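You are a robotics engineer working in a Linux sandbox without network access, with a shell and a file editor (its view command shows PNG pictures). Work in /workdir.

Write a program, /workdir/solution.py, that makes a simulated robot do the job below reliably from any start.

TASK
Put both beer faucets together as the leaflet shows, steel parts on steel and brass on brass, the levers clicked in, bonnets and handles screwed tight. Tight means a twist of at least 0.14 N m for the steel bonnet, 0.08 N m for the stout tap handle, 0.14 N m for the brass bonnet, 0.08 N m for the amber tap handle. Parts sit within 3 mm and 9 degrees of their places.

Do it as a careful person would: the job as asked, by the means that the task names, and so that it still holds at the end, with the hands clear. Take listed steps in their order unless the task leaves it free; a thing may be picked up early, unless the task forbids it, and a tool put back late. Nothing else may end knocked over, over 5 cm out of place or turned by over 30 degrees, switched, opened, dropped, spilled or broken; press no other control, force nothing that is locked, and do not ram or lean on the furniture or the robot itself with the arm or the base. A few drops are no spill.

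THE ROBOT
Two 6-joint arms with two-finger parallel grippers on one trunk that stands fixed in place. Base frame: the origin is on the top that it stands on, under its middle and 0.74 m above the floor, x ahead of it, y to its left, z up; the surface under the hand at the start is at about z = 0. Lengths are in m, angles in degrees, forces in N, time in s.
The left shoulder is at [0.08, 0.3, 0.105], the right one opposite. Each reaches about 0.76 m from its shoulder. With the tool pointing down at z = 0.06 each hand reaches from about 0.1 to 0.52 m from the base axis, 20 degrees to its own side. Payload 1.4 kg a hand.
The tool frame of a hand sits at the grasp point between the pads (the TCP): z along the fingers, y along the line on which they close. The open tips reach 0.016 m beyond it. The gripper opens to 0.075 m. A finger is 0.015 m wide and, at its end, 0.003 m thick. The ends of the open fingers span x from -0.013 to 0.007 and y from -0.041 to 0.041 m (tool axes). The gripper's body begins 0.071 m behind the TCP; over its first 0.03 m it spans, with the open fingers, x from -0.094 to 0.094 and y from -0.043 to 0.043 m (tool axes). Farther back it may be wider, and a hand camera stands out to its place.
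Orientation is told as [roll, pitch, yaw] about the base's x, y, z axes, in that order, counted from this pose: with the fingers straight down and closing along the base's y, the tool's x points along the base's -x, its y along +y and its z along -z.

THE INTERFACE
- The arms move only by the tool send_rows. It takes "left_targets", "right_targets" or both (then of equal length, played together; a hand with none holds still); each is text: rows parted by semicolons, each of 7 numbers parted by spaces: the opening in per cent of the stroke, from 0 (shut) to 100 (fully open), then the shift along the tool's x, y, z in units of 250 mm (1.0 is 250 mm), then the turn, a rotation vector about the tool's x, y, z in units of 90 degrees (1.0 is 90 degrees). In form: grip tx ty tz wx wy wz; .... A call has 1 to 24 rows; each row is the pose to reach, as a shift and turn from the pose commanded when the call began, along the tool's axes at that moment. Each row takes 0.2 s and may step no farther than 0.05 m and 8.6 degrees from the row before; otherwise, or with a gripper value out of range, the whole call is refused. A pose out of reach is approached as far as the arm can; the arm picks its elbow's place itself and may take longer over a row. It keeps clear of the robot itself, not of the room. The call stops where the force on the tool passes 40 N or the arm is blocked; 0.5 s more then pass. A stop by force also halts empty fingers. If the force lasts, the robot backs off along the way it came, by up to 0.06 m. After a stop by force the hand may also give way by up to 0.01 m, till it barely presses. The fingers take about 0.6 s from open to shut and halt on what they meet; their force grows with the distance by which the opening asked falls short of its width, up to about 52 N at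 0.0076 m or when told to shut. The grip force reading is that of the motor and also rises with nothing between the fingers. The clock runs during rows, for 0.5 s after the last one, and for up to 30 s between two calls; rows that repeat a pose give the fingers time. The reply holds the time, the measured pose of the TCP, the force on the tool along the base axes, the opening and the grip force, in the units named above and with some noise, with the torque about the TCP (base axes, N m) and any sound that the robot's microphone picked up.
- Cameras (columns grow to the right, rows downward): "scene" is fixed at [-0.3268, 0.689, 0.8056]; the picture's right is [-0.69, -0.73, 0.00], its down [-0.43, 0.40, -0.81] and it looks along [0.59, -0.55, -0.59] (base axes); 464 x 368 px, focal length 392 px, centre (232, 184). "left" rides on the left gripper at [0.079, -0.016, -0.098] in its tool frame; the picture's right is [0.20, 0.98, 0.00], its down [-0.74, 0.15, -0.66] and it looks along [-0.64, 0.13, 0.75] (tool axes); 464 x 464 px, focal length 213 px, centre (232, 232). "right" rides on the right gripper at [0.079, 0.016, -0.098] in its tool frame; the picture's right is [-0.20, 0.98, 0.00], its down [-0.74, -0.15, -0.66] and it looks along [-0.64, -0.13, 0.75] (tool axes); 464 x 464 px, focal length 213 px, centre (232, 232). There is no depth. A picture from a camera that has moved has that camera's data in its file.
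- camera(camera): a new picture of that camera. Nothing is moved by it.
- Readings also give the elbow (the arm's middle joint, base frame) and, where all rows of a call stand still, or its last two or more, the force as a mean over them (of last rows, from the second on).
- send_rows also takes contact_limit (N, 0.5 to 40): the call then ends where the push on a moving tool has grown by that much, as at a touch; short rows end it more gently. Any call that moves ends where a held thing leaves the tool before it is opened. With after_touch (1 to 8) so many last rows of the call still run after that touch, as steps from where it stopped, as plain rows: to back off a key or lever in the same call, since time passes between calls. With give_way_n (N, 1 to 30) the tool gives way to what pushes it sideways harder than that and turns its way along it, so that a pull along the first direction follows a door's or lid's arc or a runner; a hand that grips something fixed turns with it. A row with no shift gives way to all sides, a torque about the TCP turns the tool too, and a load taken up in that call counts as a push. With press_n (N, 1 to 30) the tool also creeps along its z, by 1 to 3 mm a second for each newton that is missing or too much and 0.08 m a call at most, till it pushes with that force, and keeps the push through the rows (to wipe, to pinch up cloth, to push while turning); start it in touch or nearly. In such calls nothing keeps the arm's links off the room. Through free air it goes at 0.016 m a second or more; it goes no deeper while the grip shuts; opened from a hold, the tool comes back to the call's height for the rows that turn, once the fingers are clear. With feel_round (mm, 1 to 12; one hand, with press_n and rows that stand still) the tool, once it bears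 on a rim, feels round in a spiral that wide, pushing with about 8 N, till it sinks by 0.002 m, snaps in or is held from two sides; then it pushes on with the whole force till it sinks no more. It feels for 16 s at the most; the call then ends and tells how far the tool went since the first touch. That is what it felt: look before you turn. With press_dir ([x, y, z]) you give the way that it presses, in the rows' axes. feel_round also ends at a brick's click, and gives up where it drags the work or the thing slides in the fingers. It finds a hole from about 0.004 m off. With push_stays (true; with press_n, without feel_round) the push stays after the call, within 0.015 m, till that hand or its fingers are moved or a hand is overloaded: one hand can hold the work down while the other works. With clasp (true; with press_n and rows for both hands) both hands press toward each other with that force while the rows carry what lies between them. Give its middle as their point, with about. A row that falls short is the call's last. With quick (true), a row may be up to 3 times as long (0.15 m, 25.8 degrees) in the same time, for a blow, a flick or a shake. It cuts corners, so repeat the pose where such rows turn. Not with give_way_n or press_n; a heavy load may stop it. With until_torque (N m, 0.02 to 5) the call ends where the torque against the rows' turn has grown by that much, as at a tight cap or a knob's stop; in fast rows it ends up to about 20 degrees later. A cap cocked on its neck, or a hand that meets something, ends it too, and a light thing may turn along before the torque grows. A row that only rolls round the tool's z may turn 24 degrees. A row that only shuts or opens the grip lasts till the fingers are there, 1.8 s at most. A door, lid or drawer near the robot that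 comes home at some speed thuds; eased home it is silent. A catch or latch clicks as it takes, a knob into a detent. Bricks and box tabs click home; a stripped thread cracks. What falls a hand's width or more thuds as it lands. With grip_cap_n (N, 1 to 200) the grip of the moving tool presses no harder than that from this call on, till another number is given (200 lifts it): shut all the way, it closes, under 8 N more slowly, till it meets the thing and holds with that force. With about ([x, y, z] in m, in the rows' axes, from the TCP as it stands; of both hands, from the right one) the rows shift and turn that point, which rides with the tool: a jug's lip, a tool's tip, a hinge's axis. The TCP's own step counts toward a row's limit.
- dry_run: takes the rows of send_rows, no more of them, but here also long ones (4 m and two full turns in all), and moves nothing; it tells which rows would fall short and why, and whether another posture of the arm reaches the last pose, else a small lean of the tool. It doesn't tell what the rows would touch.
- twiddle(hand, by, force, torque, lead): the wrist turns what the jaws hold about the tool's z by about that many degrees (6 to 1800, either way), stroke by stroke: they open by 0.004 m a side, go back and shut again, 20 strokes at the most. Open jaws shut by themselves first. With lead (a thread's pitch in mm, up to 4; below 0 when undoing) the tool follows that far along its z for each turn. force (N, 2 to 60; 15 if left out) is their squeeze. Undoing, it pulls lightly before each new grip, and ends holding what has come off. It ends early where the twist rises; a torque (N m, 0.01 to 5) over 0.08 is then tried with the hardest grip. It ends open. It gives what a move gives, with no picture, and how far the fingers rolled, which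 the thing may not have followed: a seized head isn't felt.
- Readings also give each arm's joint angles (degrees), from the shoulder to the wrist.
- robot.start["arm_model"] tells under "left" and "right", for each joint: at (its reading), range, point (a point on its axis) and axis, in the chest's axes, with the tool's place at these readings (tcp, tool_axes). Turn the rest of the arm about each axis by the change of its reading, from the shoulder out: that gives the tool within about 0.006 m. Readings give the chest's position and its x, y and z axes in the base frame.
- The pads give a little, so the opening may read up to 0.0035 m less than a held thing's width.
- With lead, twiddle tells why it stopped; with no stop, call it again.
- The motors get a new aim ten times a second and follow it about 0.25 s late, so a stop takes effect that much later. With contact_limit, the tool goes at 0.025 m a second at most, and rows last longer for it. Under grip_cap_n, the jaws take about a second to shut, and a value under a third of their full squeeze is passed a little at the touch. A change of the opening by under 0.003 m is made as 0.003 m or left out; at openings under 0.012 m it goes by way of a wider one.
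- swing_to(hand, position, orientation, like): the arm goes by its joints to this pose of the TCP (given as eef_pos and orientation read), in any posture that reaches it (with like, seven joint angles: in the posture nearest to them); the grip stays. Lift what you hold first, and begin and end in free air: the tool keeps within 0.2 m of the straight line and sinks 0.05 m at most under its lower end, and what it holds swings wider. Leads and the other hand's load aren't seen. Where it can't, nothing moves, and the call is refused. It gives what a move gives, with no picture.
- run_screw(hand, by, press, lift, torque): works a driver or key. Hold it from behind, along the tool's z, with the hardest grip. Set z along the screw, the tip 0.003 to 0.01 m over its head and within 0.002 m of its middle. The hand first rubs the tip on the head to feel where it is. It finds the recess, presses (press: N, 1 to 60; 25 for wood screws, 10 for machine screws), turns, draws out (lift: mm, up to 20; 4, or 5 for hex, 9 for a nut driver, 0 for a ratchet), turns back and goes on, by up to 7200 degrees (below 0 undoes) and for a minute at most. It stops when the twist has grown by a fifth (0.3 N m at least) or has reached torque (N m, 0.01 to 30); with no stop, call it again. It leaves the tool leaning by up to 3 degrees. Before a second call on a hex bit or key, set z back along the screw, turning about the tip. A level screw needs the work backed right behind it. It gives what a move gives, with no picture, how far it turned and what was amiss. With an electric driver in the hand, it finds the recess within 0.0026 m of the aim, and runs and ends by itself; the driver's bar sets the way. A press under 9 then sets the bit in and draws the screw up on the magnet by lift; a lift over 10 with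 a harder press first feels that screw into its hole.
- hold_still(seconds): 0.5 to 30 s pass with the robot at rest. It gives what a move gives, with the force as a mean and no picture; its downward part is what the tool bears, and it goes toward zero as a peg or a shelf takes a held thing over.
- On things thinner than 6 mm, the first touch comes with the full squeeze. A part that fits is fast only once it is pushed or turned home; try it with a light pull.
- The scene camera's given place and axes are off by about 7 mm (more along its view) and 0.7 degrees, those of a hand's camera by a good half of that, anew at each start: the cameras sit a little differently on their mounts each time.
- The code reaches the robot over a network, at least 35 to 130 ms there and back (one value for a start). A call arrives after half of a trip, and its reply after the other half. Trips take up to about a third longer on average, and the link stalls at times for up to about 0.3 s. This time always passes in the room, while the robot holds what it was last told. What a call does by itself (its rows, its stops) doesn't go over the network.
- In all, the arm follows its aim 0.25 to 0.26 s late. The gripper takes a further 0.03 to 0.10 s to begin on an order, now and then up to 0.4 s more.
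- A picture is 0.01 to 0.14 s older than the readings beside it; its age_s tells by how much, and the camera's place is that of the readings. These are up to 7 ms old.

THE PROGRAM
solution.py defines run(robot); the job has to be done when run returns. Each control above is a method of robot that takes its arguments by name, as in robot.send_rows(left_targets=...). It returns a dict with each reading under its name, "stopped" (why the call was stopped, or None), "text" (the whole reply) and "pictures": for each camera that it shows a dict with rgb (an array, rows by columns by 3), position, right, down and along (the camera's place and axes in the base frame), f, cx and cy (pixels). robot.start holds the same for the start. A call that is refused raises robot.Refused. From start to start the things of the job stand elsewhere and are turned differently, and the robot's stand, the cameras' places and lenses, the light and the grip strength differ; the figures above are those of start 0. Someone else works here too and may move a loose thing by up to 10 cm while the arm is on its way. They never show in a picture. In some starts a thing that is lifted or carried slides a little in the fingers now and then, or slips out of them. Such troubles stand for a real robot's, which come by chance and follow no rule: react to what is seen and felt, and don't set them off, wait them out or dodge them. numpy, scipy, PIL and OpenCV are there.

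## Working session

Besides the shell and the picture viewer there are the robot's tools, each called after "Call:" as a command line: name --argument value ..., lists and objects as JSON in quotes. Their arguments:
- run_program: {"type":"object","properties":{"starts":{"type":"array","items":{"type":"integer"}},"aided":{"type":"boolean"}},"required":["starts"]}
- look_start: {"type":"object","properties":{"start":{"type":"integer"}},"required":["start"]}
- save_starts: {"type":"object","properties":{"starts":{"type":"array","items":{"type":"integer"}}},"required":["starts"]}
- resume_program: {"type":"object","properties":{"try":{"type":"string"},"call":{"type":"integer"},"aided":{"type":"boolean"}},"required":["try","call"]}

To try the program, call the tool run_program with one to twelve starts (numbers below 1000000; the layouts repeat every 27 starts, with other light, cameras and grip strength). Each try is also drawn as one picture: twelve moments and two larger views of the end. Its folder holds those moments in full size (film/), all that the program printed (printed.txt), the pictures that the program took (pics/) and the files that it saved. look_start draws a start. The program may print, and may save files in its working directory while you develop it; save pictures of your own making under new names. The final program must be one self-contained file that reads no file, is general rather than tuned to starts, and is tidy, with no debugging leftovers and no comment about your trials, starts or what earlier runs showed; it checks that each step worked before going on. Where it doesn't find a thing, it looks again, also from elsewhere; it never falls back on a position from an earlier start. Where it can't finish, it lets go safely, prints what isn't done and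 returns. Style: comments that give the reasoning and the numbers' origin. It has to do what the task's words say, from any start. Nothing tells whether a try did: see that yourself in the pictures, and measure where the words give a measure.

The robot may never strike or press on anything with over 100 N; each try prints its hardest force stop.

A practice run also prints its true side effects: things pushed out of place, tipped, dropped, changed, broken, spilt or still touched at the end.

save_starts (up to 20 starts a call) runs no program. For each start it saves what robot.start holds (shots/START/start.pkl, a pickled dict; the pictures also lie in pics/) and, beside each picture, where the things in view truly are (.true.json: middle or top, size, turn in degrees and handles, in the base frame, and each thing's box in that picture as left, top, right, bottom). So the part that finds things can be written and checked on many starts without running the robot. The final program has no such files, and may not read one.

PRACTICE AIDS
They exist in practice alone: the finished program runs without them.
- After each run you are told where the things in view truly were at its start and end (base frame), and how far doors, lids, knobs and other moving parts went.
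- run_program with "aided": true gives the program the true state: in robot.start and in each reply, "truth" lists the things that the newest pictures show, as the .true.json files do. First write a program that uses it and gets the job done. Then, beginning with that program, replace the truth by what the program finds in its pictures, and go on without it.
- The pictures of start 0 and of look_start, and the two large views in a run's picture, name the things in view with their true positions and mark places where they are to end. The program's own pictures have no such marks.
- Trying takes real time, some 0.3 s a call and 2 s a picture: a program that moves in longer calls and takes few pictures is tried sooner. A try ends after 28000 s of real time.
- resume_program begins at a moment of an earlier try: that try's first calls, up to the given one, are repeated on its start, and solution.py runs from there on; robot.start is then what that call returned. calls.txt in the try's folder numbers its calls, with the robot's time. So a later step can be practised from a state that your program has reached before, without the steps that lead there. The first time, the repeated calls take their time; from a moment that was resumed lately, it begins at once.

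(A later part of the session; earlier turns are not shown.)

```bash
cd /workdir && cat src/h_plan.py src/i_hands.py
```

```text
# ======================================================================================
# Holds, and which of them lead from where a part lies to its place on a faucet
# ======================================================================================

TIP_CORNERS = np.array([(5.6, 0, 15.6), (-7, 0, 15.6)]) * MM  # as the table feels them
FACINGS = np.arange(-180, 180, 7.5) * DEG
ROLLS = np.array([0, -8, 8, -16, 16, -24, 24]) * DEG  # round a part that lies
LIFT = 45 * MM  # from a part on the table up to where the arm may travel
RAISE = 15 * MM  # so much of that way is straight up in any case
# To tip a ring, the hand takes it leaning as far one way as the table allows and sets it down
# leaning as far the other way. That makes some 77 degrees, and it falls the rest; a bonnet needs
# the most, 66. These are the holds' leans before and after: from its head onto its side, and from
# there onto its foot.
ONTO_SIDE, ONTO_FOOT = {42: -125, -32: 135}, {57: 42, -47: -32}


class Hold:
    """How a part sits in the jaws: its foot in the tool frame, and the lean that stands it up."""

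    def __init__(self, foot, lean, bank=0.0):
        self.foot, self.lean, self.bank = foot, lean, bank
        self.axis = tool_axes(0, lean, bank)[2]

    @staticmethod
    def on(arm, foot, axis, centred=True):
        """The hold of a hand on a part in this pose. Closing jaws centre it and turn it square."""
        tcp, axes = arm.pose()
        foot, axis = np.array([foot - tcp, axis]) @ axes * [1, not centred, 1]
        return Hold(foot, np.arctan2(-axis[0], -axis[2]), np.arcsin(axis[1]))

    @staticmethod
    def from_end(lean, gap, bank=0.0):
        """The fingers reach down a part till `gap` above its foot."""
        hold = Hold(np.array([-0.7 + 4 * np.sin(lean), 0, 15.6]) * MM, lean, bank)
        return hold.slid(hold.gap() - gap)

    @staticmethod
    def from_side(lean, height, depth):
        """The fingers cross a part at this height and reach `depth` past its axis."""
        hold = Hold(TIP_CORNERS.mean(0), lean)
        across = np.sign(lean) * np.array([-np.cos(lean), 0, np.sin(lean)])
        beyond = ((TIP_CORNERS - hold.foot) @ across).max()
        return Hold(hold.foot + (beyond - depth) * across - height * hold.axis, lean)

    def slid(self, way):
        return Hold(self.foot + way * self.axis, self.lean, self.bank)

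    def tipped(self, shape, lean):
        """The same grip, reckoned with the part turned about its middle to another lean."""
        return Hold(self.foot + shape.length / 2 * (self.axis - tool_axes(0, lean)[2]), lean)

    def gap(self):
        return ((TIP_CORNERS - self.foot) @ self.axis).min()

    def tool(self, foot, facing, frame=np.eye(3)):
        """The tool's pose with the part's foot there and its axis along the frame's z."""
        axes = frame @ tool_axes(facing, self.lean, self.bank)
        tcp = foot - axes @ self.foot
        return tcp, np.broadcast_to(axes, tcp.shape + (3,))

    def part_pose(self, arm):
        tcp, axes = arm.pose()
        return tcp + axes @ self.foot, axes @ self.axis

    def balls(self, shape):
        if shape.length < 0.03:
            return np.array([[*(self.foot + shape.length / 2 * self.axis),
                              np.hypot(shape.radius, shape.length / 2) - 1 * MM]])
        heights = np.linspace(3 * MM, shape.length - 4 * MM, 9)
        return np.c_[self.foot + heights[:, None] * self.axis, shape.radius_at(heights)]


class Fitting:
    """How a kind of part goes on. Heights are of its foot, in mm above the neck's rim.

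    top: what it has to clear; mouth: where it catches if it is off centre; end: how far it
    goes in by itself; home: where it belongs. `force` is the grip that carries it.
    """

    def __init__(self, top, mouth, end, home, force):
        self.top, self.mouth, self.end, self.home = np.array([top, mouth, end, home]) * MM
        self.force = force


STEM = 35.4  # the top of a lever that is clicked in
FITTINGS = {SEAT: Fitting(0, 0, -3.1, -25.4, 25), LEVER: Fitting(0, 0, -15.3, -25.4, 40),
            CUP: Fitting(STEM, STEM, -3.1, -7.5, 25), BONNET: Fitting(STEM, STEM - 13, -4, -8, 25),
            COLLAR: Fitting(STEM, STEM, 9.3, 9.3, 25), HANDLE: Fitting(STEM, STEM, 27.7, 23.3, 50)}
RING_GAP = 3.1 * MM  # a ring stands out this far under the fingertips


class Faucet:
    def __init__(self, metal, beer, rim):
        self.metal, self.beer, self.rim = metal, beer, rim

    def at(self, height):
        return self.rim + np.multiply.outer(height, UP)


class Pick:
    """A way to take a part: by this arm with this hold, from this side of it.

    The hand leaves by the shift `rise`, which clears the part's place, and on to `way_out`.
    A ring that is to be tipped is set down with the lean `tips_to`.
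    """

    def __init__(self, arm, hold, spin, width, opening, rise, way_out, merit, tips_to):
        self.arm, self.hold, self.spin, self.merit, self.tips_to = arm, hold, spin, merit, tips_to
        self.width, self.opening, self.rise, self.way_out = width, opening, rise, way_out
        self.slants = rise[:2].any()

    def tool(self, part):
        return self.hold.tool(part.foot, self.spin, part_frame(part.axis))


def part_frame(axis):
    """Axes with z along a part; where it lies, x points down."""
    if axis[2] > 0.7:
        return from_rotvec(np.cross(UP, axis))
    down = unit(axis * axis[2] - UP)
    return np.stack([down, np.cross(axis, down), axis], 1)


def holds_for(part):
    """Holds that the table allows, each with its spins, the part's width there and a merit.

    The camera on one side and the gripper's body on the other let the tool lean from -28 to
    38 degrees over the table.
    """
    shape = part.shape
    if part.stands():
        # At the necks the wrist's range asks for some 22 degrees.
        return [(Hold.from_end(lean * DEG, RING_GAP), FACINGS, 2 * shape.radius,
                 -abs(lean - 22) / 80) for lean in (22, 29, 36, 12, 0, -12, -22)]
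    # A lever by its stem, a handle near its middle: lower down, the fingers would meet the faucet.
    height, depth = {LEVER: (38 * MM, 3.8 * MM), HANDLE: (55 * MM, 8.7 * MM)}.get(
        shape, (shape.length / 2, 4 * MM))
    others = {LEVER: (8, -8), HANDLE: (8, -8, 16, -16)}.get(shape, ())
    heights = height + np.r_[0, others] * MM
    return [(Hold.from_side(lean * DEG, at, depth), ROLLS + np.pi * (lean < 0),
             2 * shape.radius_at(at), -abs(abs(lean) - 64) / 200 - abs(at - height) / (80 * MM))
            for lean in (64, 72, 81, 90, 102, 115, -64, -77, -90, -102, -115) for at in heights]


def tipping_holds(part, leans):
    gap = max(RING_GAP, part.shape.length - 11 * MM)
    return [(Hold.from_end(lean * DEG, gap),
             FACINGS if part.stands() else ROLLS + np.pi * (lean < 0), 2 * part.shape.radius, 0)
            for lean in leans]


def awkward_holds(shape):
    """Holds for a ring close to an arm's foot; they only serve to move it away.

    The hand may slant sideways too, and may take the ring with the edges of its pads.
    """
    holds = []
    for lean, bank, short in itertools.product((-27, -17, -6, 17, 33), (0, 14, -14, 24, -24),
                                               (0, 4.5, -4.5)):
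        # The lower finger just clears the mat, and the upper one has to reach the ring.
        slant = abs(np.sin(bank * DEG))
        gap = 0.7 * MM + (shape.radius + 4.5 * MM) * slant
        if gap + shape.radius * slant < shape.length - 2.5 * MM:
            hold = Hold.from_end(lean * DEG, gap, bank * DEG)
            hold.foot += short * MM * tool_axes(0, hold.lean, hold.bank)[0]
            holds.append((hold, FACINGS, 2 * shape.radius + 5 * MM * slant,
                          -0.25 - slant - abs(short) / 50))
    return holds


class Planner:
    def __init__(self, scene):
        self.scene, self.room = scene, scene.room
        self.spurned = {side: np.zeros((0, 6)) for side in scene.arms}  # postures that failed

    def spurn(self, arm, tcp, axes):
        self.spurned[arm.side] = np.r_[self.spurned[arm.side], [arm.motors_for(tcp, axes)]]

    def is_spurned(self, arm, motors):
        return (abs(motors[..., None, :] - self.spurned[arm.side]).max(-1) < 4 * DEG).any(-1)

    def comfort(self, arm, tcps, axes, opening, ignore=()):
        """How well (up to 1; under 0: not at all) the arm can take each row of tool poses."""
        motors = arm.motors_for(tcps, axes)
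        merit = np.minimum((joint_room(motors) - 2.5 * DEG) / (12 * DEG), 1).min(-1)
        merit[self.is_spurned(arm, motors).any(-1)] = -1
        usable = merit > 0
        gaps = self.room.clearance(arm, motors[usable].reshape(-1, 6), opening, NO_LOAD, ignore,
                                   working=True)
        gaps = gaps.reshape(-1, motors.shape[-2]).min(-1)
        # Near the ends of the wrist's sway, small moves of the tool take large ones of the joints.
        sway = abs(motors[usable, :, 4] - np.pi / 2).max(-1)
        merit[usable] = np.minimum(merit[usable], gaps / (6 * MM)) * (1 - (sway / 1.6)**2)
        return merit

    def at_faucet(self, arm, hold, faucet, heights, opening, ignore=()):
        """The comfort of each of FACINGS, with the held part's foot at these heights."""
        tcps, axes = hold.tool(faucet.at(np.array(heights)), FACINGS[:, None])
        return self.comfort(arm, tcps, axes, opening, ignore)

    def ways_on(self, arm, hold, part, faucet, width):
        fitting = FITTINGS[part.shape]
        heights = fitting.top + 15 * MM, fitting.end + 4 * MM
        return self.at_faucet(arm, hold, faucet, heights, width + 8 * MM, [part.name])

    def picks(self, part, arms, faucet=None, ignore=(), known=None):
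        """Ways to take a part, best first; with a faucet, only those that lead on to there."""
        tips = {}
        if faucet and part.needs_tipping():
            tips = ONTO_SIDE if part.stands() else ONTO_FOOT
        holds = tipping_holds(part, tips) if tips else holds_for(part)
        picks, known = [], {} if known is None else known
        from_foot = from_guard(part.middle()) * [1, 1, 0]
        cramped = not faucet and np.linalg.norm(from_foot) < 0.08 + part.is_rod * 0.03
        if cramped and part.stands():
            holds += awkward_holds(part.shape)
        for (hold, spins, width, merit), arm in itertools.product(holds, arms):
            key = arm.side, hold.lean, *hold.foot
            if faucet and not tips and key not in known:
                known[key] = hold.lean > 0 and self.ways_on(arm, hold, part, faucet, width).max()
            onward = known[key] if faucet and not tips else 1
            if onward <= 0:
                continue
            outward = (part.middle() - arm_foot(arm.side)) * [1, 1, 0]
            # Close to its own foot the hand has no room straight up; far out it sees poorly.
            way_out = LIFT * (UP + unit(outward) * (np.linalg.norm(outward) < 0.15))
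            merit -= max(np.linalg.norm(outward) - 0.35, 0) * 2
            tcps, axes = hold.tool(part.foot, spins[:, None], part_frame(part.axis))
            ways = [(13 * MM, RAISE * UP, way_out, 0), (7 * MM, RAISE * UP, way_out, 0.25),
                    (10 * MM, RAISE * UP, 1.5 * RAISE * UP, 0.35)]
            if cramped:
                # The guard overhangs the mat, so the jaws come in low, under its edge.
                slide = unit(np.cross(axes[..., 1], UP))
                slide *= np.sign(slide @ from_foot)[..., None]
                ways[2] = 9 * MM, 12 * MM * UP + 20 * MM * slide, LIFT * (UP + slide), 0.2
            for slack, rise, way, cost in ways:
                shifts = np.concatenate([0 * tcps, 0 * tcps + rise, 0 * tcps + way], 1)
                comfort = self.comfort(arm, tcps + shifts, np.repeat(axes, 3, 1), width + slack,
                                       [part.name, *ignore])
                worth = (np.sqrt(np.maximum(comfort, 0) * onward) + merit - cost
                         - (not part.stands()) * abs(np.sin(spins)))
                picks += [Pick(arm, hold, spins[k], width, width + slack, *shifts[k, 1:], worth[k],
                               tips.get(round(hold.lean / DEG)))
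                          for k in np.flatnonzero(comfort > 0)]
        return sorted(picks, key=lambda pick: -pick.merit)

    def resting_places(self, arm, part, hold, opening, faucet):
        """Poses on the bare mat, best first, that a held part can be brought to.

        With a faucet, those come first from which it can then be taken on toward there.
        """
        spots, known, lies = TABLE_SPOTS[::7], {}, part.is_rod or abs(hold.lean) > 50 * DEG
        free = self.room.distance(spots, [part.name], 0.1) - part.is_rod * part.shape.length / 2
        away = level_distance(spots, arm_foot(arm.side))
        merit = (np.minimum(free, 0.06) - 0.3 * abs(away - 0.24)
                 - 0.05 * level_distance(spots, arm.pose()[0]))
        usable = (free > 0.025) & (spots[:, 0] > 0.08) & (abs(spots[:, 1]) < 0.42)
        turns = np.array(sorted(range(-150, 181, 30), key=abs)) * DEG
        others = []
        for spot in spots[usable][np.argsort(-merit[usable])][:60]:
            for yaw in azimuth(spot - arm_foot(arm.side)) + turns:
                pose = lying_pose(part.shape, spot, yaw) if lies else (spot * [1, 1, 0], UP)
                ghost = part.lying(*pose)
                spin = np.pi * (hold.lean < 0) if lies else yaw
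                tcp, axes = hold.tool(ghost.foot, spin, part_frame(ghost.axis))
                if self.comfort(arm, tcp + np.array([[[0], [LIFT]]]) * UP, np.array([[axes] * 2]),
                                opening, [part.name])[0] > 0.25:
                    arms = [arm] if ghost.needs_tipping() else self.scene.arms.values()
                    picks = self.picks(ghost, arms, faucet, known=known) if faucet else []
                    onward = picks[0].merit if picks else -np.inf
                    if not faucet or onward > 0.4:
                        yield ghost.foot, ghost.axis, spin
                    else:
                        others.append((onward, ghost.foot, ghost.axis, spin))
        yield from (place[1:] for place in sorted(others, key=lambda place: -place[0]))


# ======================================================================================
# Taking parts and putting them down
# ======================================================================================

class Lost(Trouble):
    """A part isn't where it was thought to be, or something unknown lies beside it."""

    def __init__(self, part, how, place):
        super().__init__(f"the {part.name} {how}")
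        self.part, self.place = part, place


def grips(arm, width):
    """Whether the shut jaws are as wide as the part; the pads give by up to 3.5 mm."""
    return -3.7 * MM < arm.width - width < 2.5 * MM


class Hands:
    def __init__(self, scene):
        self.scene, self.room, self.arms = scene, scene.room, scene.arms
        self.planner = Planner(scene)
        self.arm = self.part = self.hold = self.width = None  # of the part in hand

    def approach(self, arm, tcp, axes, shifts, opening=None):
        """Goes to the first of these shifts of a pose; tells whether the rest can follow."""
        self.room.park(self.arms[-arm.side])
        if opening is not None and abs(arm.opening - opening) > 3 * MM:
            arm.open(opening)  # the robot judges a move by the jaws as they stand
        short, *goals = arm.motors_for(tcp + np.array(shifts), np.array([axes] * len(shifts)))
        with contextlib.suppress(Trouble):
            refused = arm.balks_at([short, *goals])
            if refused is None or abs(refused - goals[-1]).max() > abs(short - goals).max():
                self.room.travel(arm, short)
                if arm.balks_at(goals) is None:
                    return True
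        log("spurned", goals[-1] / DEG)
        self.planner.spurn(arm, tcp, axes)
        return False

    def inspect(self, arm, part):
        """Takes a close look at a part, which has to bear it out. Gives the views."""
        self.room.park(self.arms[-arm.side])
        views = self.scene.close_views(arm, part)
        # A ring may have rolled so far that a first fit only comes near it.
        fits = 2 if part.tumbled else 1
        if views and not all(self.scene.refit(part, views, any_way=True) for _ in range(fits)):
            part.doubts.append(part.middle())
            raise Lost(part, "isn't where it was seen", part.middle())
        hook("inspect", self, part, views)
        if views and part.tumbled and part.stands():
            part.inverted, part.tumbled = part.shape is BONNET and shows_thread(views, part), False
        return views

    def take(self, part, arm, faucet):
        """Picks a part up; with a faucet, in a way that suits it. Gives that way, or None."""
        scene = self.scene
        views = self.inspect(arm, part)
        untried = (pick for pick in self.planner.picks(part, [arm], faucet)
                   if not self.planner.is_spurned(arm, arm.motors_for(*pick.tool(part))))
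        for pick in itertools.islice(untried, 40):
            # The touch on the table aims 8 mm deeper than the pick.
            shifts = pick.way_out, pick.rise, 0 * UP, -8 * MM * UP * (not pick.slants)
            if self.approach(arm, *pick.tool(part), shifts, pick.opening):
                break
        else:
            return None
        views.append(scene.look(arm))
        if not scene.refit(part, views):
            raise Lost(part, "was moved", part.middle())
        try:
            self.reach_down(part, pick, views)
            arm.shut(FITTINGS[part.shape].force)
            if not grips(arm, pick.width):
                raise Lost(part, f"wasn't in the jaws ({arm.width / MM:.1f} mm)", part.middle())
        except Trouble:
            self.planner.spurn(arm, *pick.tool(part))
            self.back_off(arm, pick.opening, pick.rise)
            self.back_off(arm, pick.opening, pick.way_out - pick.rise)
            raise
        self.arm, self.part, self.width = arm, part, arm.width
        self.note(Hold.on(arm, part.foot, part.axis, centred=not pick.hold.bank))
        if pick.tips_to:
            self.note(self.hold.tipped(part.shape, pick.tips_to * DEG))
            part.inverted, part.tumbled = False, True
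        scene.put(part, None)
        for way in (pick.rise, pick.way_out - pick.rise):
            with contextlib.suppress(OutOfReach):
                arm.shift(way)
        if not (pick.hold.bank or pick.tips_to):
            self.check_hold()
        return pick

    def reach_down(self, part, pick, views):
        """Brings the open jaws round a part. The table, where it is felt, corrects its height."""
        arm, scene = pick.arm, self.scene
        tcp, axes = pick.tool(part)
        arm.glide(tcp + pick.rise, axes, 6 * MM)
        arm.settle(tcp + pick.rise, axes, TIP_CORNERS.mean(0), 1.5 * MM)
        tips = np.concatenate([on_finger(TIP_CORNERS, finger, pick.opening) for finger in (-1, 1)])
        under = tcp + tips @ axes.T
        ground = scene.support(part.middle())
        free = self.room.distance(under * [1, 1, 0] + (ground + 5 * MM) * UP, [part.name])
        level = (free.min() > 4 * MM
                 and all(abs(scene.support(point) - ground) < 1 * MM for point in under))
        if level and not pick.slants and part.lowest() < ground + 3.5 * MM:
            arm.glide(tcp - (under[:, 2].min() - part.lowest() + 4.5 * MM) * UP, axes, 2.5 * MM)
            now, now_axes = arm.pose()
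            felt = (now + tips @ now_axes.T)[:, 2].min()
            log(f"felt {felt / MM:.1f} seen {part.lowest() / MM:.1f}")
            if felt > part.lowest() + 4.5 * MM:
                raise Lost(part, "has something in the way beside it", part.middle())
            scene.put(part, part.foot + (felt - part.lowest()) * UP, part.axis)
            scene.refit(part, views, (4, 3, 2, 1.5), felt)
            tcp, axes = pick.tool(part)
        with contextlib.suppress(OutOfReach):  # falling just short will do; the grip tells
            arm.glide(tcp, axes, 2.5 * MM)
        arm.settle(tcp, axes, TIP_CORNERS.mean(0), (2 if pick.slants else 0.7) * MM)
        log("reached", (arm.pose()[0] - tcp) / MM, arm.adrift, pick.slants)

    def back_off(self, arm, opening, way):
        """Sets the jaws' opening and draws them away, as far as the arm reaches."""
        arm.relax()
        arm.open(opening)
        tcp, axes = arm.pose()
        ends = tcp + np.linspace(1, 0.1, 10)[:, None] * way
        reachable = joint_room(arm.motors_for(ends, np.array([axes] * 10))) > 2 * DEG
        if reachable.any():
            with contextlib.suppress(OutOfReach):
                arm.glide(ends[reachable.argmax()], axes, 6 * MM)

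    def note(self, hold):
        self.hold, self.arm.load = hold, hold.balls(self.part.shape)

    def forget(self):
        for arm in self.arms.values():
            arm.load = NO_LOAD
        self.arm = self.part = self.hold = None

    def check_grip(self):
        if self.arm.width < self.width - 3 * MM:
            lost = Lost(self.part, "slipped out", self.hold.part_pose(self.arm)[0])
            self.forget()
            raise lost

    def check_hold(self):
        """Looks how far the part has slid in the jaws. One camera can't tell how it leans."""
        arm, part = self.arm, self.part
        self.check_grip()
        view = self.scene.look(arm)
        view.blocked[:] = 0
        slide = [1 * MM, 0.3 * MM, 1 * MM]
        foot, axis, contrasts = part.fit([view], *self.hold.part_pose(arm), slide, 0,
                                         (6, 4, 3, 2, 1.5), arm.pose()[1])
        hold = Hold.on(arm, foot, axis)
        log("hold", (hold.foot - self.hold.foot) / MM, contrasts)
        hook("hold", self, view, hold)
        if contrasts[0] > FOUND:
            self.note(hold)

    def post_watch(self):
        """Brings the other hand's camera beside the rod in hand; tells whether it got there."""
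        room, watcher = self.room, self.arms[-self.arm.side]
        foot, axis = self.hold.part_pose(self.arm)
        target, across = foot + 0.4 * self.part.shape.length * axis, self.arm.pose()[1][:, 1]
        for farthest in (0.22, 0.32):
            postures, eyes = room.viewpoints(watcher, target, (farthest - 0.1, farthest),
                                             (45 * DEG, 90 * DEG), 20000, 0.03)
            aside = abs(unit(eyes - target) @ across)
            usable = (room.in_sight(watcher, postures, eyes, foot) & (aside > 0.45)
                      & ((eyes - target) @ self.arm.pose()[1][:, 2] > -0.05))
            merit = aside - 3 * np.linalg.norm(eyes - target, axis=1)
            log("watch", len(postures), usable.sum(), merit[usable].max(initial=-9))
            if room.visit(watcher, postures[usable], merit[usable]):
                return True
        return False

    def watch(self):
        """Finds with both hands' cameras how the rod sits in the jaws; tells whether it shows."""
        arm = self.arm
        self.check_grip()
        tcp, axes = arm.pose()
        own, other = arm.look(), self.arms[-arm.side].look()
        other.blocked |= other.silhouette([
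            tcp + on_finger(piece, finger, arm.width) @ axes.T
            for piece in FINGER_PIECES + [GRIPPER_BODY] for finger in (-1, 1)])
        foot, axis, contrasts = self.part.seek([own, other], *self.hold.part_pose(arm), axes)
        hold = Hold.on(arm, foot, axis, centred=False)
        log("watched", (hold.foot - self.hold.foot) / MM, f"{(hold.lean - self.hold.lean) / DEG:.1f} bank {hold.bank / DEG:.1f}", contrasts)
        hook("watch", self, [own, other], hold)
        if contrasts[1] > 0.45:
            self.note(hold)
        return contrasts[1] > 0.45

    def set_aside(self, faucet=None):
        """Puts the part in hand on the bare mat; with a faucet, where it can be taken there."""
        arm, part, hold, opening = self.arm, self.part, self.hold, self.width + 13 * MM
        for foot, axis, spin in self.planner.resting_places(arm, part, hold, opening, faucet):
            tcp, axes = hold.tool(foot, spin, part_frame(axis))
            arrived = self.approach(arm, tcp, axes, (LIFT * UP, 0 * UP))
            self.check_grip()
            if arrived:
                break
        else:
            raise Trouble(f"there is no room to put the {part.name} down")
        arm.glide(tcp + 6 * MM * UP, axes, 6 * MM)
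        arm.glide(tcp - 2 * MM * UP, axes, 2 * MM)
        self.scene.put(part, hold.part_pose(arm)[0] * [1, 1, 0] + foot[2] * UP, axis)
        self.forget()
        self.back_off(arm, opening, LIFT * UP)

    def get_free(self):
        """After a mishap: puts down what is carried, and draws back from whatever is near."""
        if self.part:
            self.check_grip()
            foot = self.hold.part_pose(self.arm)[0]
            # Straight up frees it from a neck or a lever.
            self.back_off(self.arm, 0.0, (LIFT if foot[2] < 0.1 else STEM * MM + 25 * MM) * UP)
            self.set_aside()
        for arm in self.arms.values():
            if self.room.clearance(arm, arm.motors)[0] < 8 * MM:
                backward = -arm.pose()[1][:, 2]
                self.back_off(arm, max(arm.opening, arm.width + 10 * MM), 40 * MM * backward)

    def move_aside(self, part):
        """Takes a part out of another's way; tells whether a hand could get at it."""
        for pick in self.planner.picks(part, self.arms.values())[:1]:
            if self.take(part, pick.arm, None):
                self.set_aside()
                return True
        return False

    def make_room(self, part):
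        """Sees to it that a part can be taken: by a closer look, or by moving a neighbour."""
        arms, planner = self.arms.values(), self.planner
        self.inspect(min(arms, key=lambda arm: level_distance(arm_foot(arm.side), part.foot)), part)
        if planner.picks(part, arms):
            return
        near = [other for other in self.scene.loose_parts()
                if other is not part and level_distance(other.middle(), part.middle()) < 0.13]
        near.sort(key=lambda other: (
            not planner.picks(part, arms, ignore=[other.name]),
            min(solid.distance(part.middle()) for solid in other.solids())))
        if not (planner.picks(part, arms, ignore=[other.name for other in near])
                and any(self.move_aside(other) for other in near)):
            part.doubts.append(part.middle())
            raise Lost(part, "is where no hand can get at it", part.middle())

    def fetch(self, part, faucet):
        """Ends with the part in hand, held so that it can be brought to the faucet."""
        for _ in range(10):
            onward = faucet
            picks = self.planner.picks(part, self.arms.values(), faucet)
            if not picks or picks[0].merit < 0.15:
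                aside = self.planner.picks(part, self.arms.values())
                if aside and (not picks or aside[0].merit > picks[0].merit + 0.25):
                    picks, onward = aside, None
            log(part.name, *[f"{pick.arm.name} lean {pick.hold.lean / DEG:.0f} merit {pick.merit:.2f}" for pick in picks[:1]], "" if onward else "aside")
            if not picks:
                self.make_room(part)
            elif pick := self.take(part, picks[0].arm, onward):
                if onward and not pick.tips_to:
                    return
                self.set_aside(faucet)
        raise Trouble(f"the {part.name} can't be taken in a way that suits its faucet")
```

```bash
cd /workdir && cat src/j_job.py src/k_run.py
```

```text
# ======================================================================================
# The job
# ======================================================================================

# Where to try next when a part catches on the mouth (mm; first along the hand's facing,
# the way that its camera judges worst). The fits and their chamfers allow about 1.3 mm.
OFFSETS = np.array([(0, 0), (1.8, 0), (-1.8, 0), (0, 1.8), (0, -1.8), (3.3, 1.2), (-3.3, -1.2),
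                    (-2.7, 2), (2.7, -2), (1, 3.4), (-1, -3.4), (5, 0), (-5, 0)]) * MM


class Thread:
    """How a part is screwed on: holds to run it down, and holds for its last, firm turns.

    Those are made through `sweep` with `grip` and `load` (N; along the hand's facing and up),
    and have to meet `twist` (N m). The faucet takes the load at `pivot` above its rim.
    """

    def __init__(self, running_holds, firm_holds, sweep, grip, load, twist, pivot):
        self.running_holds, self.firm_holds = running_holds, firm_holds
        self.sweep, self.grip = sweep, grip
        self.load, self.twist, self.pivot = np.array([load[0], 0, load[1]]), twist, pivot


THREAD_LENGTH = 1100 * DEG  # both threads take three turns; the hand lags a little
RING_HOLDS = [Hold.from_end(lean * DEG, 4 * MM) for lean in (22, 15, 30)]
THREADS = {
    # The pads slip on a bonnet at 0.012 N m for each N of grip, which spares its thread.
    # In a long slip they would roll off it.
    BONNET: Thread(RING_HOLDS, RING_HOLDS, 30 * DEG, 30, (0, -1.5), 0.19, 0),
    # A lever spins in its seat at about 0.06 N m, which is all that its handle then gets.
    # Leant on the bonnet it stands 0.016 N m more for each N; of the side load asked, half
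    # goes into the give of hand and lever. The light pull lifts the handle off the collar, so
    # that the twist that the wrist feels is the thread's own.
    HANDLE: Thread([Hold.from_side(lean * DEG, 65 * MM, 9 * MM) for lean in (60, 50, 70, 85)],
                   [Hold.from_end(lean * DEG, 78 * MM) for lean in (32, 38, 45)],
                   45 * DEG, 52, (9, 3), 0.1, -11 * MM)}


class Job:
    def __init__(self, robot):
        self.scene = Scene(robot)
        self.room, self.arms = self.scene.room, self.scene.arms
        self.hands = Hands(self.scene)
        self.planner = self.hands.planner
        self.faucets = []
        self.lifted = []  # rods that are known to hide nothing

    def look_over(self):
        scene = self.scene
        views = scene.calibrate()
        place, axes = stand_frame(scene.calibration.stand)
        self.faucets = [Faucet("steel", "stout", place + axes @ NECK_RIM),
                        Faucet("brass", "amber", place + axes @ (NECK_RIM * [1, -1, 1]))]
        scene.take_stock(scene.survey(TABLE_SPOTS, views))

    def part_for(self, kind, faucet):
        owner = {"seat": ("first", "second"), "cup": ("first", "second"), "handle": (faucet.beer,)}
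        names = [f"{name} {kind}" for name in owner.get(kind, (faucet.metal,))]
        parts = [part for part in self.scene.parts
                 if part.name in names and part.faucet in (None, faucet)]
        return min(parts, key=lambda part: -1 if part.faucet else np.inf if part.foot is None
                   else level_distance(part.foot, faucet.rim))

    def bring_over(self, faucet, screwed):
        """Carries the part in hand over its faucet. Gives the hand's facing there."""
        hands = self.hands
        arm, part, fitting = hands.arm, hands.part, FITTINGS[hands.part.shape]
        for _ in range(8):
            comfort = self.planner.ways_on(arm, hands.hold, part, faucet, hands.width)
            # The middle of a free range is the surest; a screw wants room to turn clockwise.
            merit = sum(np.roll(np.maximum(comfort, 0), k) for k in range(-2, 9 if screwed else 3))
            k = np.where(comfort > 0, merit * np.sqrt(np.maximum(comfort, 0)), -1).argmax()
            if comfort[k] <= 0:
                break
            tcp, axes = hands.hold.tool(faucet.at(fitting.end + 4 * MM), FACINGS[k])
            above = (fitting.top - fitting.end + 11 * MM) * UP
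            arrived = hands.approach(arm, tcp, axes, (above, 0 * UP))
            hands.check_grip()
            if arrived:
                return FACINGS[k]
        raise Trouble(f"the {part.name} can't be brought over the {faucet.metal} faucet")

    def lower(self, faucet, facing):
        """Lowers the part in hand into the neck or over the lever, feeling for the opening."""
        hands = self.hands
        arm, fitting = hands.arm, FITTINGS[hands.part.shape]
        probe = min(7 * MM, fitting.mouth - fitting.end)

        def pose(height, offset):
            return hands.hold.tool(faucet.at(height) + turn(2, facing) @ np.r_[offset, 0], facing)

        def reached():
            return hands.hold.part_pose(arm)[0][2] - faucet.rim[2]

        def hover(height, offset):
            arm.glide(*pose(height + 3.5 * MM, offset), 3 * MM)
            arm.settle(*pose(height + 3.5 * MM, offset), hands.hold.foot, 0.5 * MM)

        def sink(height, offset, enough, push):
            # Aiming 2.5 mm too low presses with about 1 N.
            arm.glide(*pose(height - 2.5 * MM, offset), 2 * MM)
            log("sink", offset / MM, turn(2, -facing) @ (hands.hold.part_pose(arm)[0] - faucet.rim) / MM)
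            if reached() > enough:
                arm.play(arm.pushing(arm.motors_for(*pose(reached(), offset)), -push * UP) + DITHER)
                log("shake", turn(2, -facing) @ (hands.hold.part_pose(arm)[0] - faucet.rim) / MM)

        watched = hands.part.shape is HANDLE and hands.post_watch() and hands.watch()
        if fitting.mouth - fitting.end < 10 * MM and not watched:
            # So short a way in can only be told from a touch beside the opening.
            beside = np.array([0, 6 * MM])
            hover(fitting.top + 2 * MM, beside)
            sink(fitting.mouth - 3.5 * MM, beside, np.inf, 0)
            hands.note(hands.hold.slid(fitting.mouth - reached()))
            arm.shift(5 * MM * UP)
        depths, enough = [], 0.5 * probe
        for k in range(len(OFFSETS) + 1):
            if k == len(OFFSETS):
                # A ring that barely stands out from the fingertips can't sink far: compare depths.
                enough = max(max(depths) - 0.3 * MM, np.median(depths) + 0.7 * MM, 0.3 * probe)
            offset = OFFSETS[k if k < len(OFFSETS) else np.argmax(depths)]
            hover(fitting.mouth if k else fitting.top, offset)
            sink(fitting.mouth - probe, offset, fitting.mouth - enough, 2.5)
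            # A handle pivots easily in the jaws, and may go down beside the lever.
            beside = (watched and hands.watch()
                      and level_distance(hands.hold.part_pose(arm)[0], faucet.rim) > 5 * MM)
            depths.append(0 if beside else fitting.mouth - reached())
            if depths[-1] > enough:
                break
            arm.shift((fitting.mouth + 4 * MM - reached()) * UP)
            hands.check_grip()
        else:
            raise Trouble(f"the {hands.part.name} won't go on")
        if fitting.end < fitting.mouth - probe and hands.part.shape is not LEVER:
            for offset in OFFSETS[:5]:
                sink(fitting.end, offset, fitting.end + 2 * MM, 3.5)
                if reached() < fitting.end + 5 * MM:
                    break
            else:
                # On its head, a bonnet stops 5 mm short.
                hands.part.inverted = hands.part.shape is BONNET and reached() < 5 * MM
                raise Trouble(f"the {hands.part.name} sticks on the lever")
        hands.check_grip()
        self.room.park(self.arms[-arm.side])

    def lodge(self, faucet, facing):
        """Presses the lever in hand down to its catch. Let go any higher, it might topple out."""
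        arm, hold = self.hands.arm, self.hands.hold
        goal = faucet.at(FITTINGS[LEVER].end)
        # Its ball binds in the neck till pushed with some 4 N, under which the arm gives by 2.5 mm.
        for push, offset in zip((4, 6, 8, 8, 8, 8), OFFSETS[[0, 0, 2, 1, 3, 4]]):
            aims = arm.motors_for(*hold.tool(goal + turn(2, facing) @ np.r_[offset, 0], facing))
            arm.play(arm.pushing(aims, -push * UP) + DITHER)
            self.hands.check_grip()
            log("lodge", push, turn(2, -facing) @ (hold.part_pose(arm)[0] - faucet.rim) / MM)
            if push > 4 and hold.part_pose(arm)[0][2] < goal[2] - 1 * MM:
                break

    def withdraw(self, arm, hold, opening, faucet):
        tcp, axes = arm.pose()
        tops = [part.foot[2] + part.shape.length for part in self.scene.parts
                if part.faucet is faucet]
        way = -40 * MM * axes[:, 2] if hold.lean > 40 * DEG else np.maximum(
            max(tops + [faucet.rim[2]]) + 25 * MM - tcp[2], 20 * MM) * unit(UP - axes[:, 2])
        self.hands.back_off(arm, opening, way)

    def regrip(self, part, holds, width, sweep, load=0 * UP, sink=0.0):
        """Sets open jaws round a part on a faucet. Gives the arm, the hold and the free facings.

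        They span up to `sweep`, clockwise, and leave room to push with `load` and to `sink`.
        """
        faucet, height, opening = part.faucet, part.foot[2] - part.faucet.rim[2], width + 11 * MM
        for _ in range(8):
            options = []
            for arm in self.arms.values():
                for rank, hold in enumerate(holds):
                    heights = height + np.array([-sink, 4 * MM])
                    comfort = self.planner.at_faucet(arm, hold, faucet, heights, opening,
                                                     [part.name])
                    aims = arm.pushing(arm.motors_for(*hold.tool(part.foot, FACINGS)),
                                       turn(2, FACINGS) @ load)
                    comfort[joint_room(aims) < 3 * DEG] = -1
                    facings, ease = best_run(comfort, sweep)
                    nearness = level_distance(arm.pose()[0], faucet.rim) < 0.1
                    if len(facings) > 3:
                        merit = len(facings) + 5 * ease - rank + 2 * nearness
                        options.append((merit, arm, hold, facings))
            if not options:
                break
            _, arm, hold, facings = max(options, key=lambda option: option[0])
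            middle = facings[len(facings) // 2]
            tcp, axes = hold.tool(part.foot, middle)
            if self.hands.approach(arm, tcp, axes, (-45 * MM * axes[:, 2], 0 * UP), opening):
                arm.glide(tcp, axes)
                arm.settle(tcp, axes, TIP_CORNERS.mean(0), 0.8 * MM)
                self.stroke(arm, hold, part.foot, middle, facings[0])
                return arm, hold, facings
        raise Trouble(f"no hand can get at the {part.name} on its faucet")

    def click(self, part):
        """Stands a lever upright in its neck, and presses it straight down till it snaps in."""
        faucet, fitting = part.faucet, FITTINGS[LEVER]
        # Wide jaws catch it even if it has toppled by 20 mm, and right it one way at a time.
        holds = [Hold.from_end(lean * DEG, 32 * MM) for lean in (22, 29, 36)]
        arm, hold, facings = self.regrip(part, holds, 45 * MM, 90 * DEG, [0, 0, -28], 10 * MM)
        opening = arm.opening
        arm.shut(10)
        arm.open(opening)
        self.stroke(arm, hold, part.foot, facings[0], facings[-1])
        arm.settle(*hold.tool(part.foot, facings[-1]), TIP_CORNERS.mean(0), 0.8 * MM)
        self.take_hold(arm, hold, part, 45)
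        start, pushes = arm.motors.copy(), [0]
        arm.heard.clear()
        # The catch takes at 15 to 18 N.
        for push in (8, 12, 15, 18, 21, 24, 28):
            forces = np.linspace(pushes[-1], push, 4)
            arm.play([arm.pushing(start, -force * UP) for force in forces])
            pushes.append(push)
            log("push", push, (hold.part_pose(arm)[0] - faucet.rim) / MM, arm.heard[-1])
            if "snap" in "".join(arm.heard):
                break
        clicked = "snap" in "".join(arm.heard)
        arm.relax()
        if clicked:
            self.scene.put(part, faucet.at(fitting.home))
        self.withdraw(arm, hold, 24 * MM, faucet)
        if not clicked:
            raise Trouble(f"the {part.name} didn't click")

    def stroke(self, arm, hold, foot, first, last, load=0 * UP):
        """Swings the hand about a part's axis, from one facing to another."""
        facings = np.linspace(first, last, int(abs(last - first) / (5.5 * DEG)) + 2)[1:]
        arm.trace(*hold.tool(foot, facings), turn(2, facings) @ load)

    def take_hold(self, arm, hold, part, force):
        """Shuts the jaws on a part on a faucet, which has to be there."""
        faucet, width = part.faucet, width_at(part.shape, hold)
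        arm.shut(force)
        if not grips(arm, width):
            self.withdraw(arm, hold, width + 12 * MM, faucet)
            part.faucet = None
            raise Lost(part, "has left its faucet", faucet.rim)

    def run_down(self, part):
        """Turns a part down the rest of its thread, with a grip that slips at the end."""
        thread = THREADS[part.shape]
        arm, hold, facings = self.regrip(part, thread.running_holds, 2 * part.shape.radius,
                                         np.clip(part.to_turn, 45 * DEG, 150 * DEG))
        opening, first = arm.opening, facings[0]
        while True:
            last = max(facings[-1], first - part.to_turn)
            self.take_hold(arm, hold, part, 20)
            part.to_turn -= first - last
            self.stroke(arm, hold, part.foot, first, last, -1.5 * UP)
            log(f"left {part.to_turn / DEG:.0f} width {arm.width / MM:.1f}", arm.heard[-1], (hold.part_pose(arm)[0] - part.foot) / MM)
            arm.play([arm.motors_for(*hold.tool(part.foot, last))] * 2, opening)
            if part.to_turn < 10 * DEG:
                break
            self.stroke(arm, hold, part.foot, last, first)
        self.withdraw(arm, hold, opening, part.faucet)

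    def tighten(self, part):
        """Gives a part short firm turns; tells whether it stood the twist through two of them."""
        thread = THREADS[part.shape]
        arm, hold, facings = self.regrip(part, thread.firm_holds, 2 * part.shape.radius,
                                         thread.sweep, thread.load)
        opening, stops, twists = arm.opening, np.linspace(facings[0], facings[-1], 7), []

        def felt_stroke(load):
            felt = []
            for first, last in zip(stops, stops[1:]):
                try:
                    self.stroke(arm, hold, part.foot, first, last, load)
                    felt.append(arm.twist(part.faucet.at(thread.pivot), last))
                except Blocked:
                    log("BLOCKED", first / DEG, load)
                    # To push, the soft wrist trails its aim by 14 degrees, which the robot may
                    # take for being stuck. That takes the load off; go on with a little less.
                    load = 0.9 * load
                    arm.lean_on(turn(2, last) @ load)
            if len(felt) < 3:
                raise Trouble(f"the hand can't turn the {part.name}")
            return np.mean(felt[1:])

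        while True:
            # The same stroke with open jaws tells how much of the reading is the joints' friction.
            idle = felt_stroke(0 * UP)
            self.stroke(arm, hold, part.foot, facings[-1], facings[0])
            self.take_hold(arm, hold, part, thread.grip)
            arm.lean_on(turn(2, facings[0]) @ thread.load)
            twists.append(felt_stroke(thread.load) - idle)
            log("twists", np.array(twists), f"idle {idle:.2f} {arm.name} lean {hold.lean / DEG:.0f}", facings[[0, -1]] / DEG, "".join(arm.heard[-8:]))
            hook("twist", self, part)
            tight = np.sum(np.array(twists) > thread.twist) >= 2
            # A thread that has turned so freely twice is far from its end.
            if tight or len(twists) == (4 if max(twists) > 0.7 * thread.twist else 2):
                break
            arm.relax()
            arm.open(opening)
            self.stroke(arm, hold, part.foot, facings[-1], facings[0])
        self.withdraw(arm, hold, opening, part.faucet)
        return tight

    def straighten(self, part):
        """Stands a handle upright: its lever stays wherever it is left within some 3 degrees."""
        thread = THREADS[HANDLE]
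        # The swinging hand strays by up to 5 mm, and its open jaws must not nudge the handle.
        arm, hold, facings = self.regrip(part, thread.running_holds, 2 * HANDLE.radius + 16 * MM,
                                         90 * DEG)
        opening, ends, aim = arm.opening, facings[[0, -1]], part.foot
        for _ in range(5):
            # The jaws centre it along one line at a time, and the camera judges one at a time.
            for before, facing in (ends[[0, 0]], ends):
                self.stroke(arm, hold, part.foot, before, facing)
                self.take_hold(arm, hold, part, 15)
                arm.settle(*hold.tool(aim, facing), TIP_CORNERS.mean(0), 0.6 * MM)
                arm.open(opening)
            views = [arm.look()]
            self.stroke(arm, hold, part.foot, ends[1], ends[0])
            views.append(arm.look())
            foot, axis, _ = part.fit(views, part.foot, UP, 1.5 * MM, 2 * DEG, (8, 5, 3, 2, 1.5),
                                     by_paint=False)
            # Its lean about the lever's ball tells where its middle is as well as its place does.
            by_place = foot + HANDLE.length / 2 * axis - part.foot
            by_lean = (part.middle() - part.faucet.at(thread.pivot))[2] * axis
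            miss = (by_place + by_lean) / 2 * [1, 1, 0]
            off, aim = np.linalg.norm(miss), aim - 0.6 * miss
            log(f"straight {off / MM:.1f}", (foot - part.foot) / MM, axis / DEG, _)
            hook("straight", self, part, views, foot, axis)
            if off < 1.2 * MM:
                break
        self.withdraw(arm, hold, opening, part.faucet)
        if off > 2 * MM:  # the task allows 3 mm, and the pictures may err by 1 mm
            raise Trouble(f"the {part.name} stands {off / MM:.0f} mm off")

    def screw(self, part):
        """Screws a part that stands on its thread tight."""
        faucet, fitting = part.faucet, FITTINGS[part.shape]
        for more in np.array([0, 90, 180, 360, 720]) * DEG:
            part.to_turn += more
            if part.to_turn > 10 * DEG:
                share = part.to_turn / THREAD_LENGTH / 2
                self.scene.put(part, faucet.at(fitting.home + share * (fitting.end - fitting.home)))
                self.run_down(part)
            self.scene.put(part, faucet.at(fitting.home))
            if self.tighten(part):
                return
        raise Trouble(f"the {part.name} won't come tight")

    def place(self, part, faucet):
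        self.hands.fetch(part, faucet)
        fitting = FITTINGS[part.shape]
        facing = self.bring_over(faucet, part.shape is HANDLE)
        hook("over", self, faucet)
        arm, hold, width = self.hands.arm, self.hands.hold, self.hands.width
        try:
            self.lower(faucet, facing)
            if part.shape is LEVER:
                self.lodge(faucet, facing)
            if part.shape is HANDLE:
                self.start_thread(faucet, facing)
            self.hands.check_grip()
        except Trouble:
            # If it left the jaws past the mouth, it has most likely gone on; its check will tell.
            if grips(arm, width) or hold.part_pose(arm)[0][2] > faucet.at(fitting.mouth)[2]:
                raise
        self.hands.forget()
        part.faucet, part.to_turn = faucet, THREAD_LENGTH
        falls_home = part.shape in (SEAT, CUP, COLLAR)
        self.scene.put(part, faucet.at(fitting.home if falls_home else fitting.end))
        self.withdraw(arm, hold, width + 10 * MM, faucet)

    def start_thread(self, faucet, facing):
        """Turns the handle in hand as far as there is room, so that it stands when let go."""
        hands = self.hands
        comfort = self.planner.ways_on(hands.arm, hands.hold, hands.part, faucet, hands.width)
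        ahead = np.roll(comfort, -1 - abs(FACINGS - facing).argmin())[::-1]
        room = np.argmin(np.r_[ahead[1:9] > 0.12, False]) * 7.5 * DEG
        foot = faucet.at(FITTINGS[HANDLE].end)
        self.stroke(hands.arm, hands.hold, foot, facing, facing - room, -2 * UP)

    def look_into(self, part):
        """Checks from above that a seat or a cup sits in its neck."""
        scene, room, faucet, foot = self.scene, self.room, part.faucet, part.foot
        arm = min(self.arms.values(), key=lambda arm: level_distance(arm.pose()[0], faucet.rim))
        postures, eyes = room.viewpoints(arm, faucet.rim, (0.08, 0.13), (0, 15 * DEG), 30000,
                                         12 * MM)
        merit = (-np.linalg.norm(eyes - faucet.rim, axis=1)
                 - 0.02 * abs(postures - arm.motors).max(1))
        shows = shows_seat if part.shape is SEAT else shows_cup
        if room.visit(arm, postures, merit) and shows(scene.look(arm), faucet):
            return
        # A neck may be too dark to tell, and a second seat in it would spoil the faucet. So
        # only finding the part elsewhere proves that it isn't in there.
        part.faucet = None
        scene.put(part, None)
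        try:
            scene.look_round(faucet.rim)
            beside = part.foot is not None and scene.refit(part, scene.close_views(arm, part))
        except Trouble:
            beside = False
        if beside:
            raise Trouble(f"the {part.name} fell beside its faucet")
        part.faucet = faucet
        scene.put(part, foot)

    def feel_for(self, part):
        """Checks by its width that a collar sits round the lever."""
        arm, hold, _ = self.regrip(part, RING_HOLDS, 2 * COLLAR.radius, 30 * DEG)
        opening = arm.opening
        self.take_hold(arm, hold, part, 10)
        self.withdraw(arm, hold, opening, part.faucet)

    def search(self, kind, faucet):
        """The part for this step. If it isn't known where, looks again, also under the rods."""
        scene = self.scene
        if self.part_for(kind, faucet).foot is None:
            scene.take_stock(scene.survey(TABLE_SPOTS))
        # A rod that lies on another part is raised by it.
        rods = [part for part in scene.loose_parts() if part.is_rod and part not in self.lifted]
        rods.sort(key=lambda rod: rod.shape.radius + scene.support(rod.middle()) - rod.middle()[2])
        for rod in rods:
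            if self.part_for(kind, faucet).foot is None and rod.foot is not None:
                place = rod.middle()
                if self.hands.move_aside(rod):
                    self.lifted.append(rod)
                    scene.look_round(place)
        part = self.part_for(kind, faucet)
        if part.foot is None:
            raise Trouble(f"the {part.name} can't be found")
        return part

    def fit(self, kind, faucet):
        """Does one step of the leaflet on one faucet, or what is left of it."""
        part = self.search(kind, faucet)
        if part.faucet is None:
            self.place(part, faucet)
        {SEAT: self.look_into, LEVER: self.click, CUP: self.look_into, BONNET: self.screw,
         COLLAR: self.feel_for, HANDLE: self.screw}[part.shape](part)

    def finish(self, faucet):
        """Leaves a faucet's handle upright; comes last, when no more work can nudge it."""
        if self.part_for("handle", faucet).faucet is None:
            self.fit("handle", faucet)
        self.straighten(self.part_for("handle", faucet))

    def insist(self, step, *arguments):
        """Tries a step till it is done, clearing up after each mishap. Tells whether it is."""
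        for _ in range(10):
            try:
                if self.hands.part:
                    self.hands.get_free()
                step(*arguments)
                return True
            except Exception as trouble:  # a fit or a plan that breaks down is a mishap too
                print(f"Mishap: {trouble}.")
                hook("mishap", self, trouble)
                self.recover(trouble)
        return False

    def recover(self, trouble):
        """Empties and frees both hands, and looks for a part that got lost."""
        for _ in range(3):
            try:
                self.hands.get_free()
                if isinstance(trouble, Lost):
                    trouble.part.inverted, trouble.part.tumbled = False, not trouble.part.is_rod
                    self.scene.put(trouble.part, None)
                    self.scene.look_round(trouble.place)
                return
            except Exception as further:
                print(f"Mishap: {further}.")
                hook("mishap", self, further)
                trouble = further if isinstance(further, Lost) else trouble


def best_run(comfort, sweep):
    """The longest clockwise run of free FACINGS within `sweep`, and its least comfort."""
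    count = round(sweep / (7.5 * DEG)) + 1
    runs = [np.roll(comfort[::-1], k + 1)[:count] for k in range(len(comfort))]
    runs = [run[:np.argmin(np.r_[run > 0.12, False])] for run in runs]
    k = max(range(len(runs)), key=lambda k: (len(runs[k]), runs[k].min(initial=1), runs[k].sum()))
    return FACINGS[k] - 7.5 * DEG * np.arange(len(runs[k])), runs[k].min(initial=1)


def width_at(shape, hold):
    """How wide a part is where the pads take it."""
    return 2 * shape.radius_at(hold.gap() + np.arange(0, 15, 3) * MM).max()


LEAFLET = ("seat", "lever", "cup", "bonnet", "collar", "handle")  # each on both faucets in turn


def run(robot):
    job, undone = Job(robot), {}
    if not job.insist(job.look_over):
        print("Not done: nothing is fitted, as the table couldn't be made out.")
    for kind in LEAFLET:
        for faucet in job.faucets:
            if faucet in undone or not job.insist(job.fit, kind, faucet):
                undone.setdefault(faucet, []).append(kind)
    for faucet in job.faucets:
        if faucet not in undone and not job.insist(job.finish, faucet):
            undone[faucet] = ["standing the handle upright"]
    for arm in job.arms.values():
        job.insist(job.room.park, arm)
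    for faucet in job.faucets:
        if faucet in undone:
            print(f"Not done on the {faucet.metal} faucet: {', '.join(undone[faucet])}.")
        else:
            print(f"The {faucet.metal} faucet is put together.")
```

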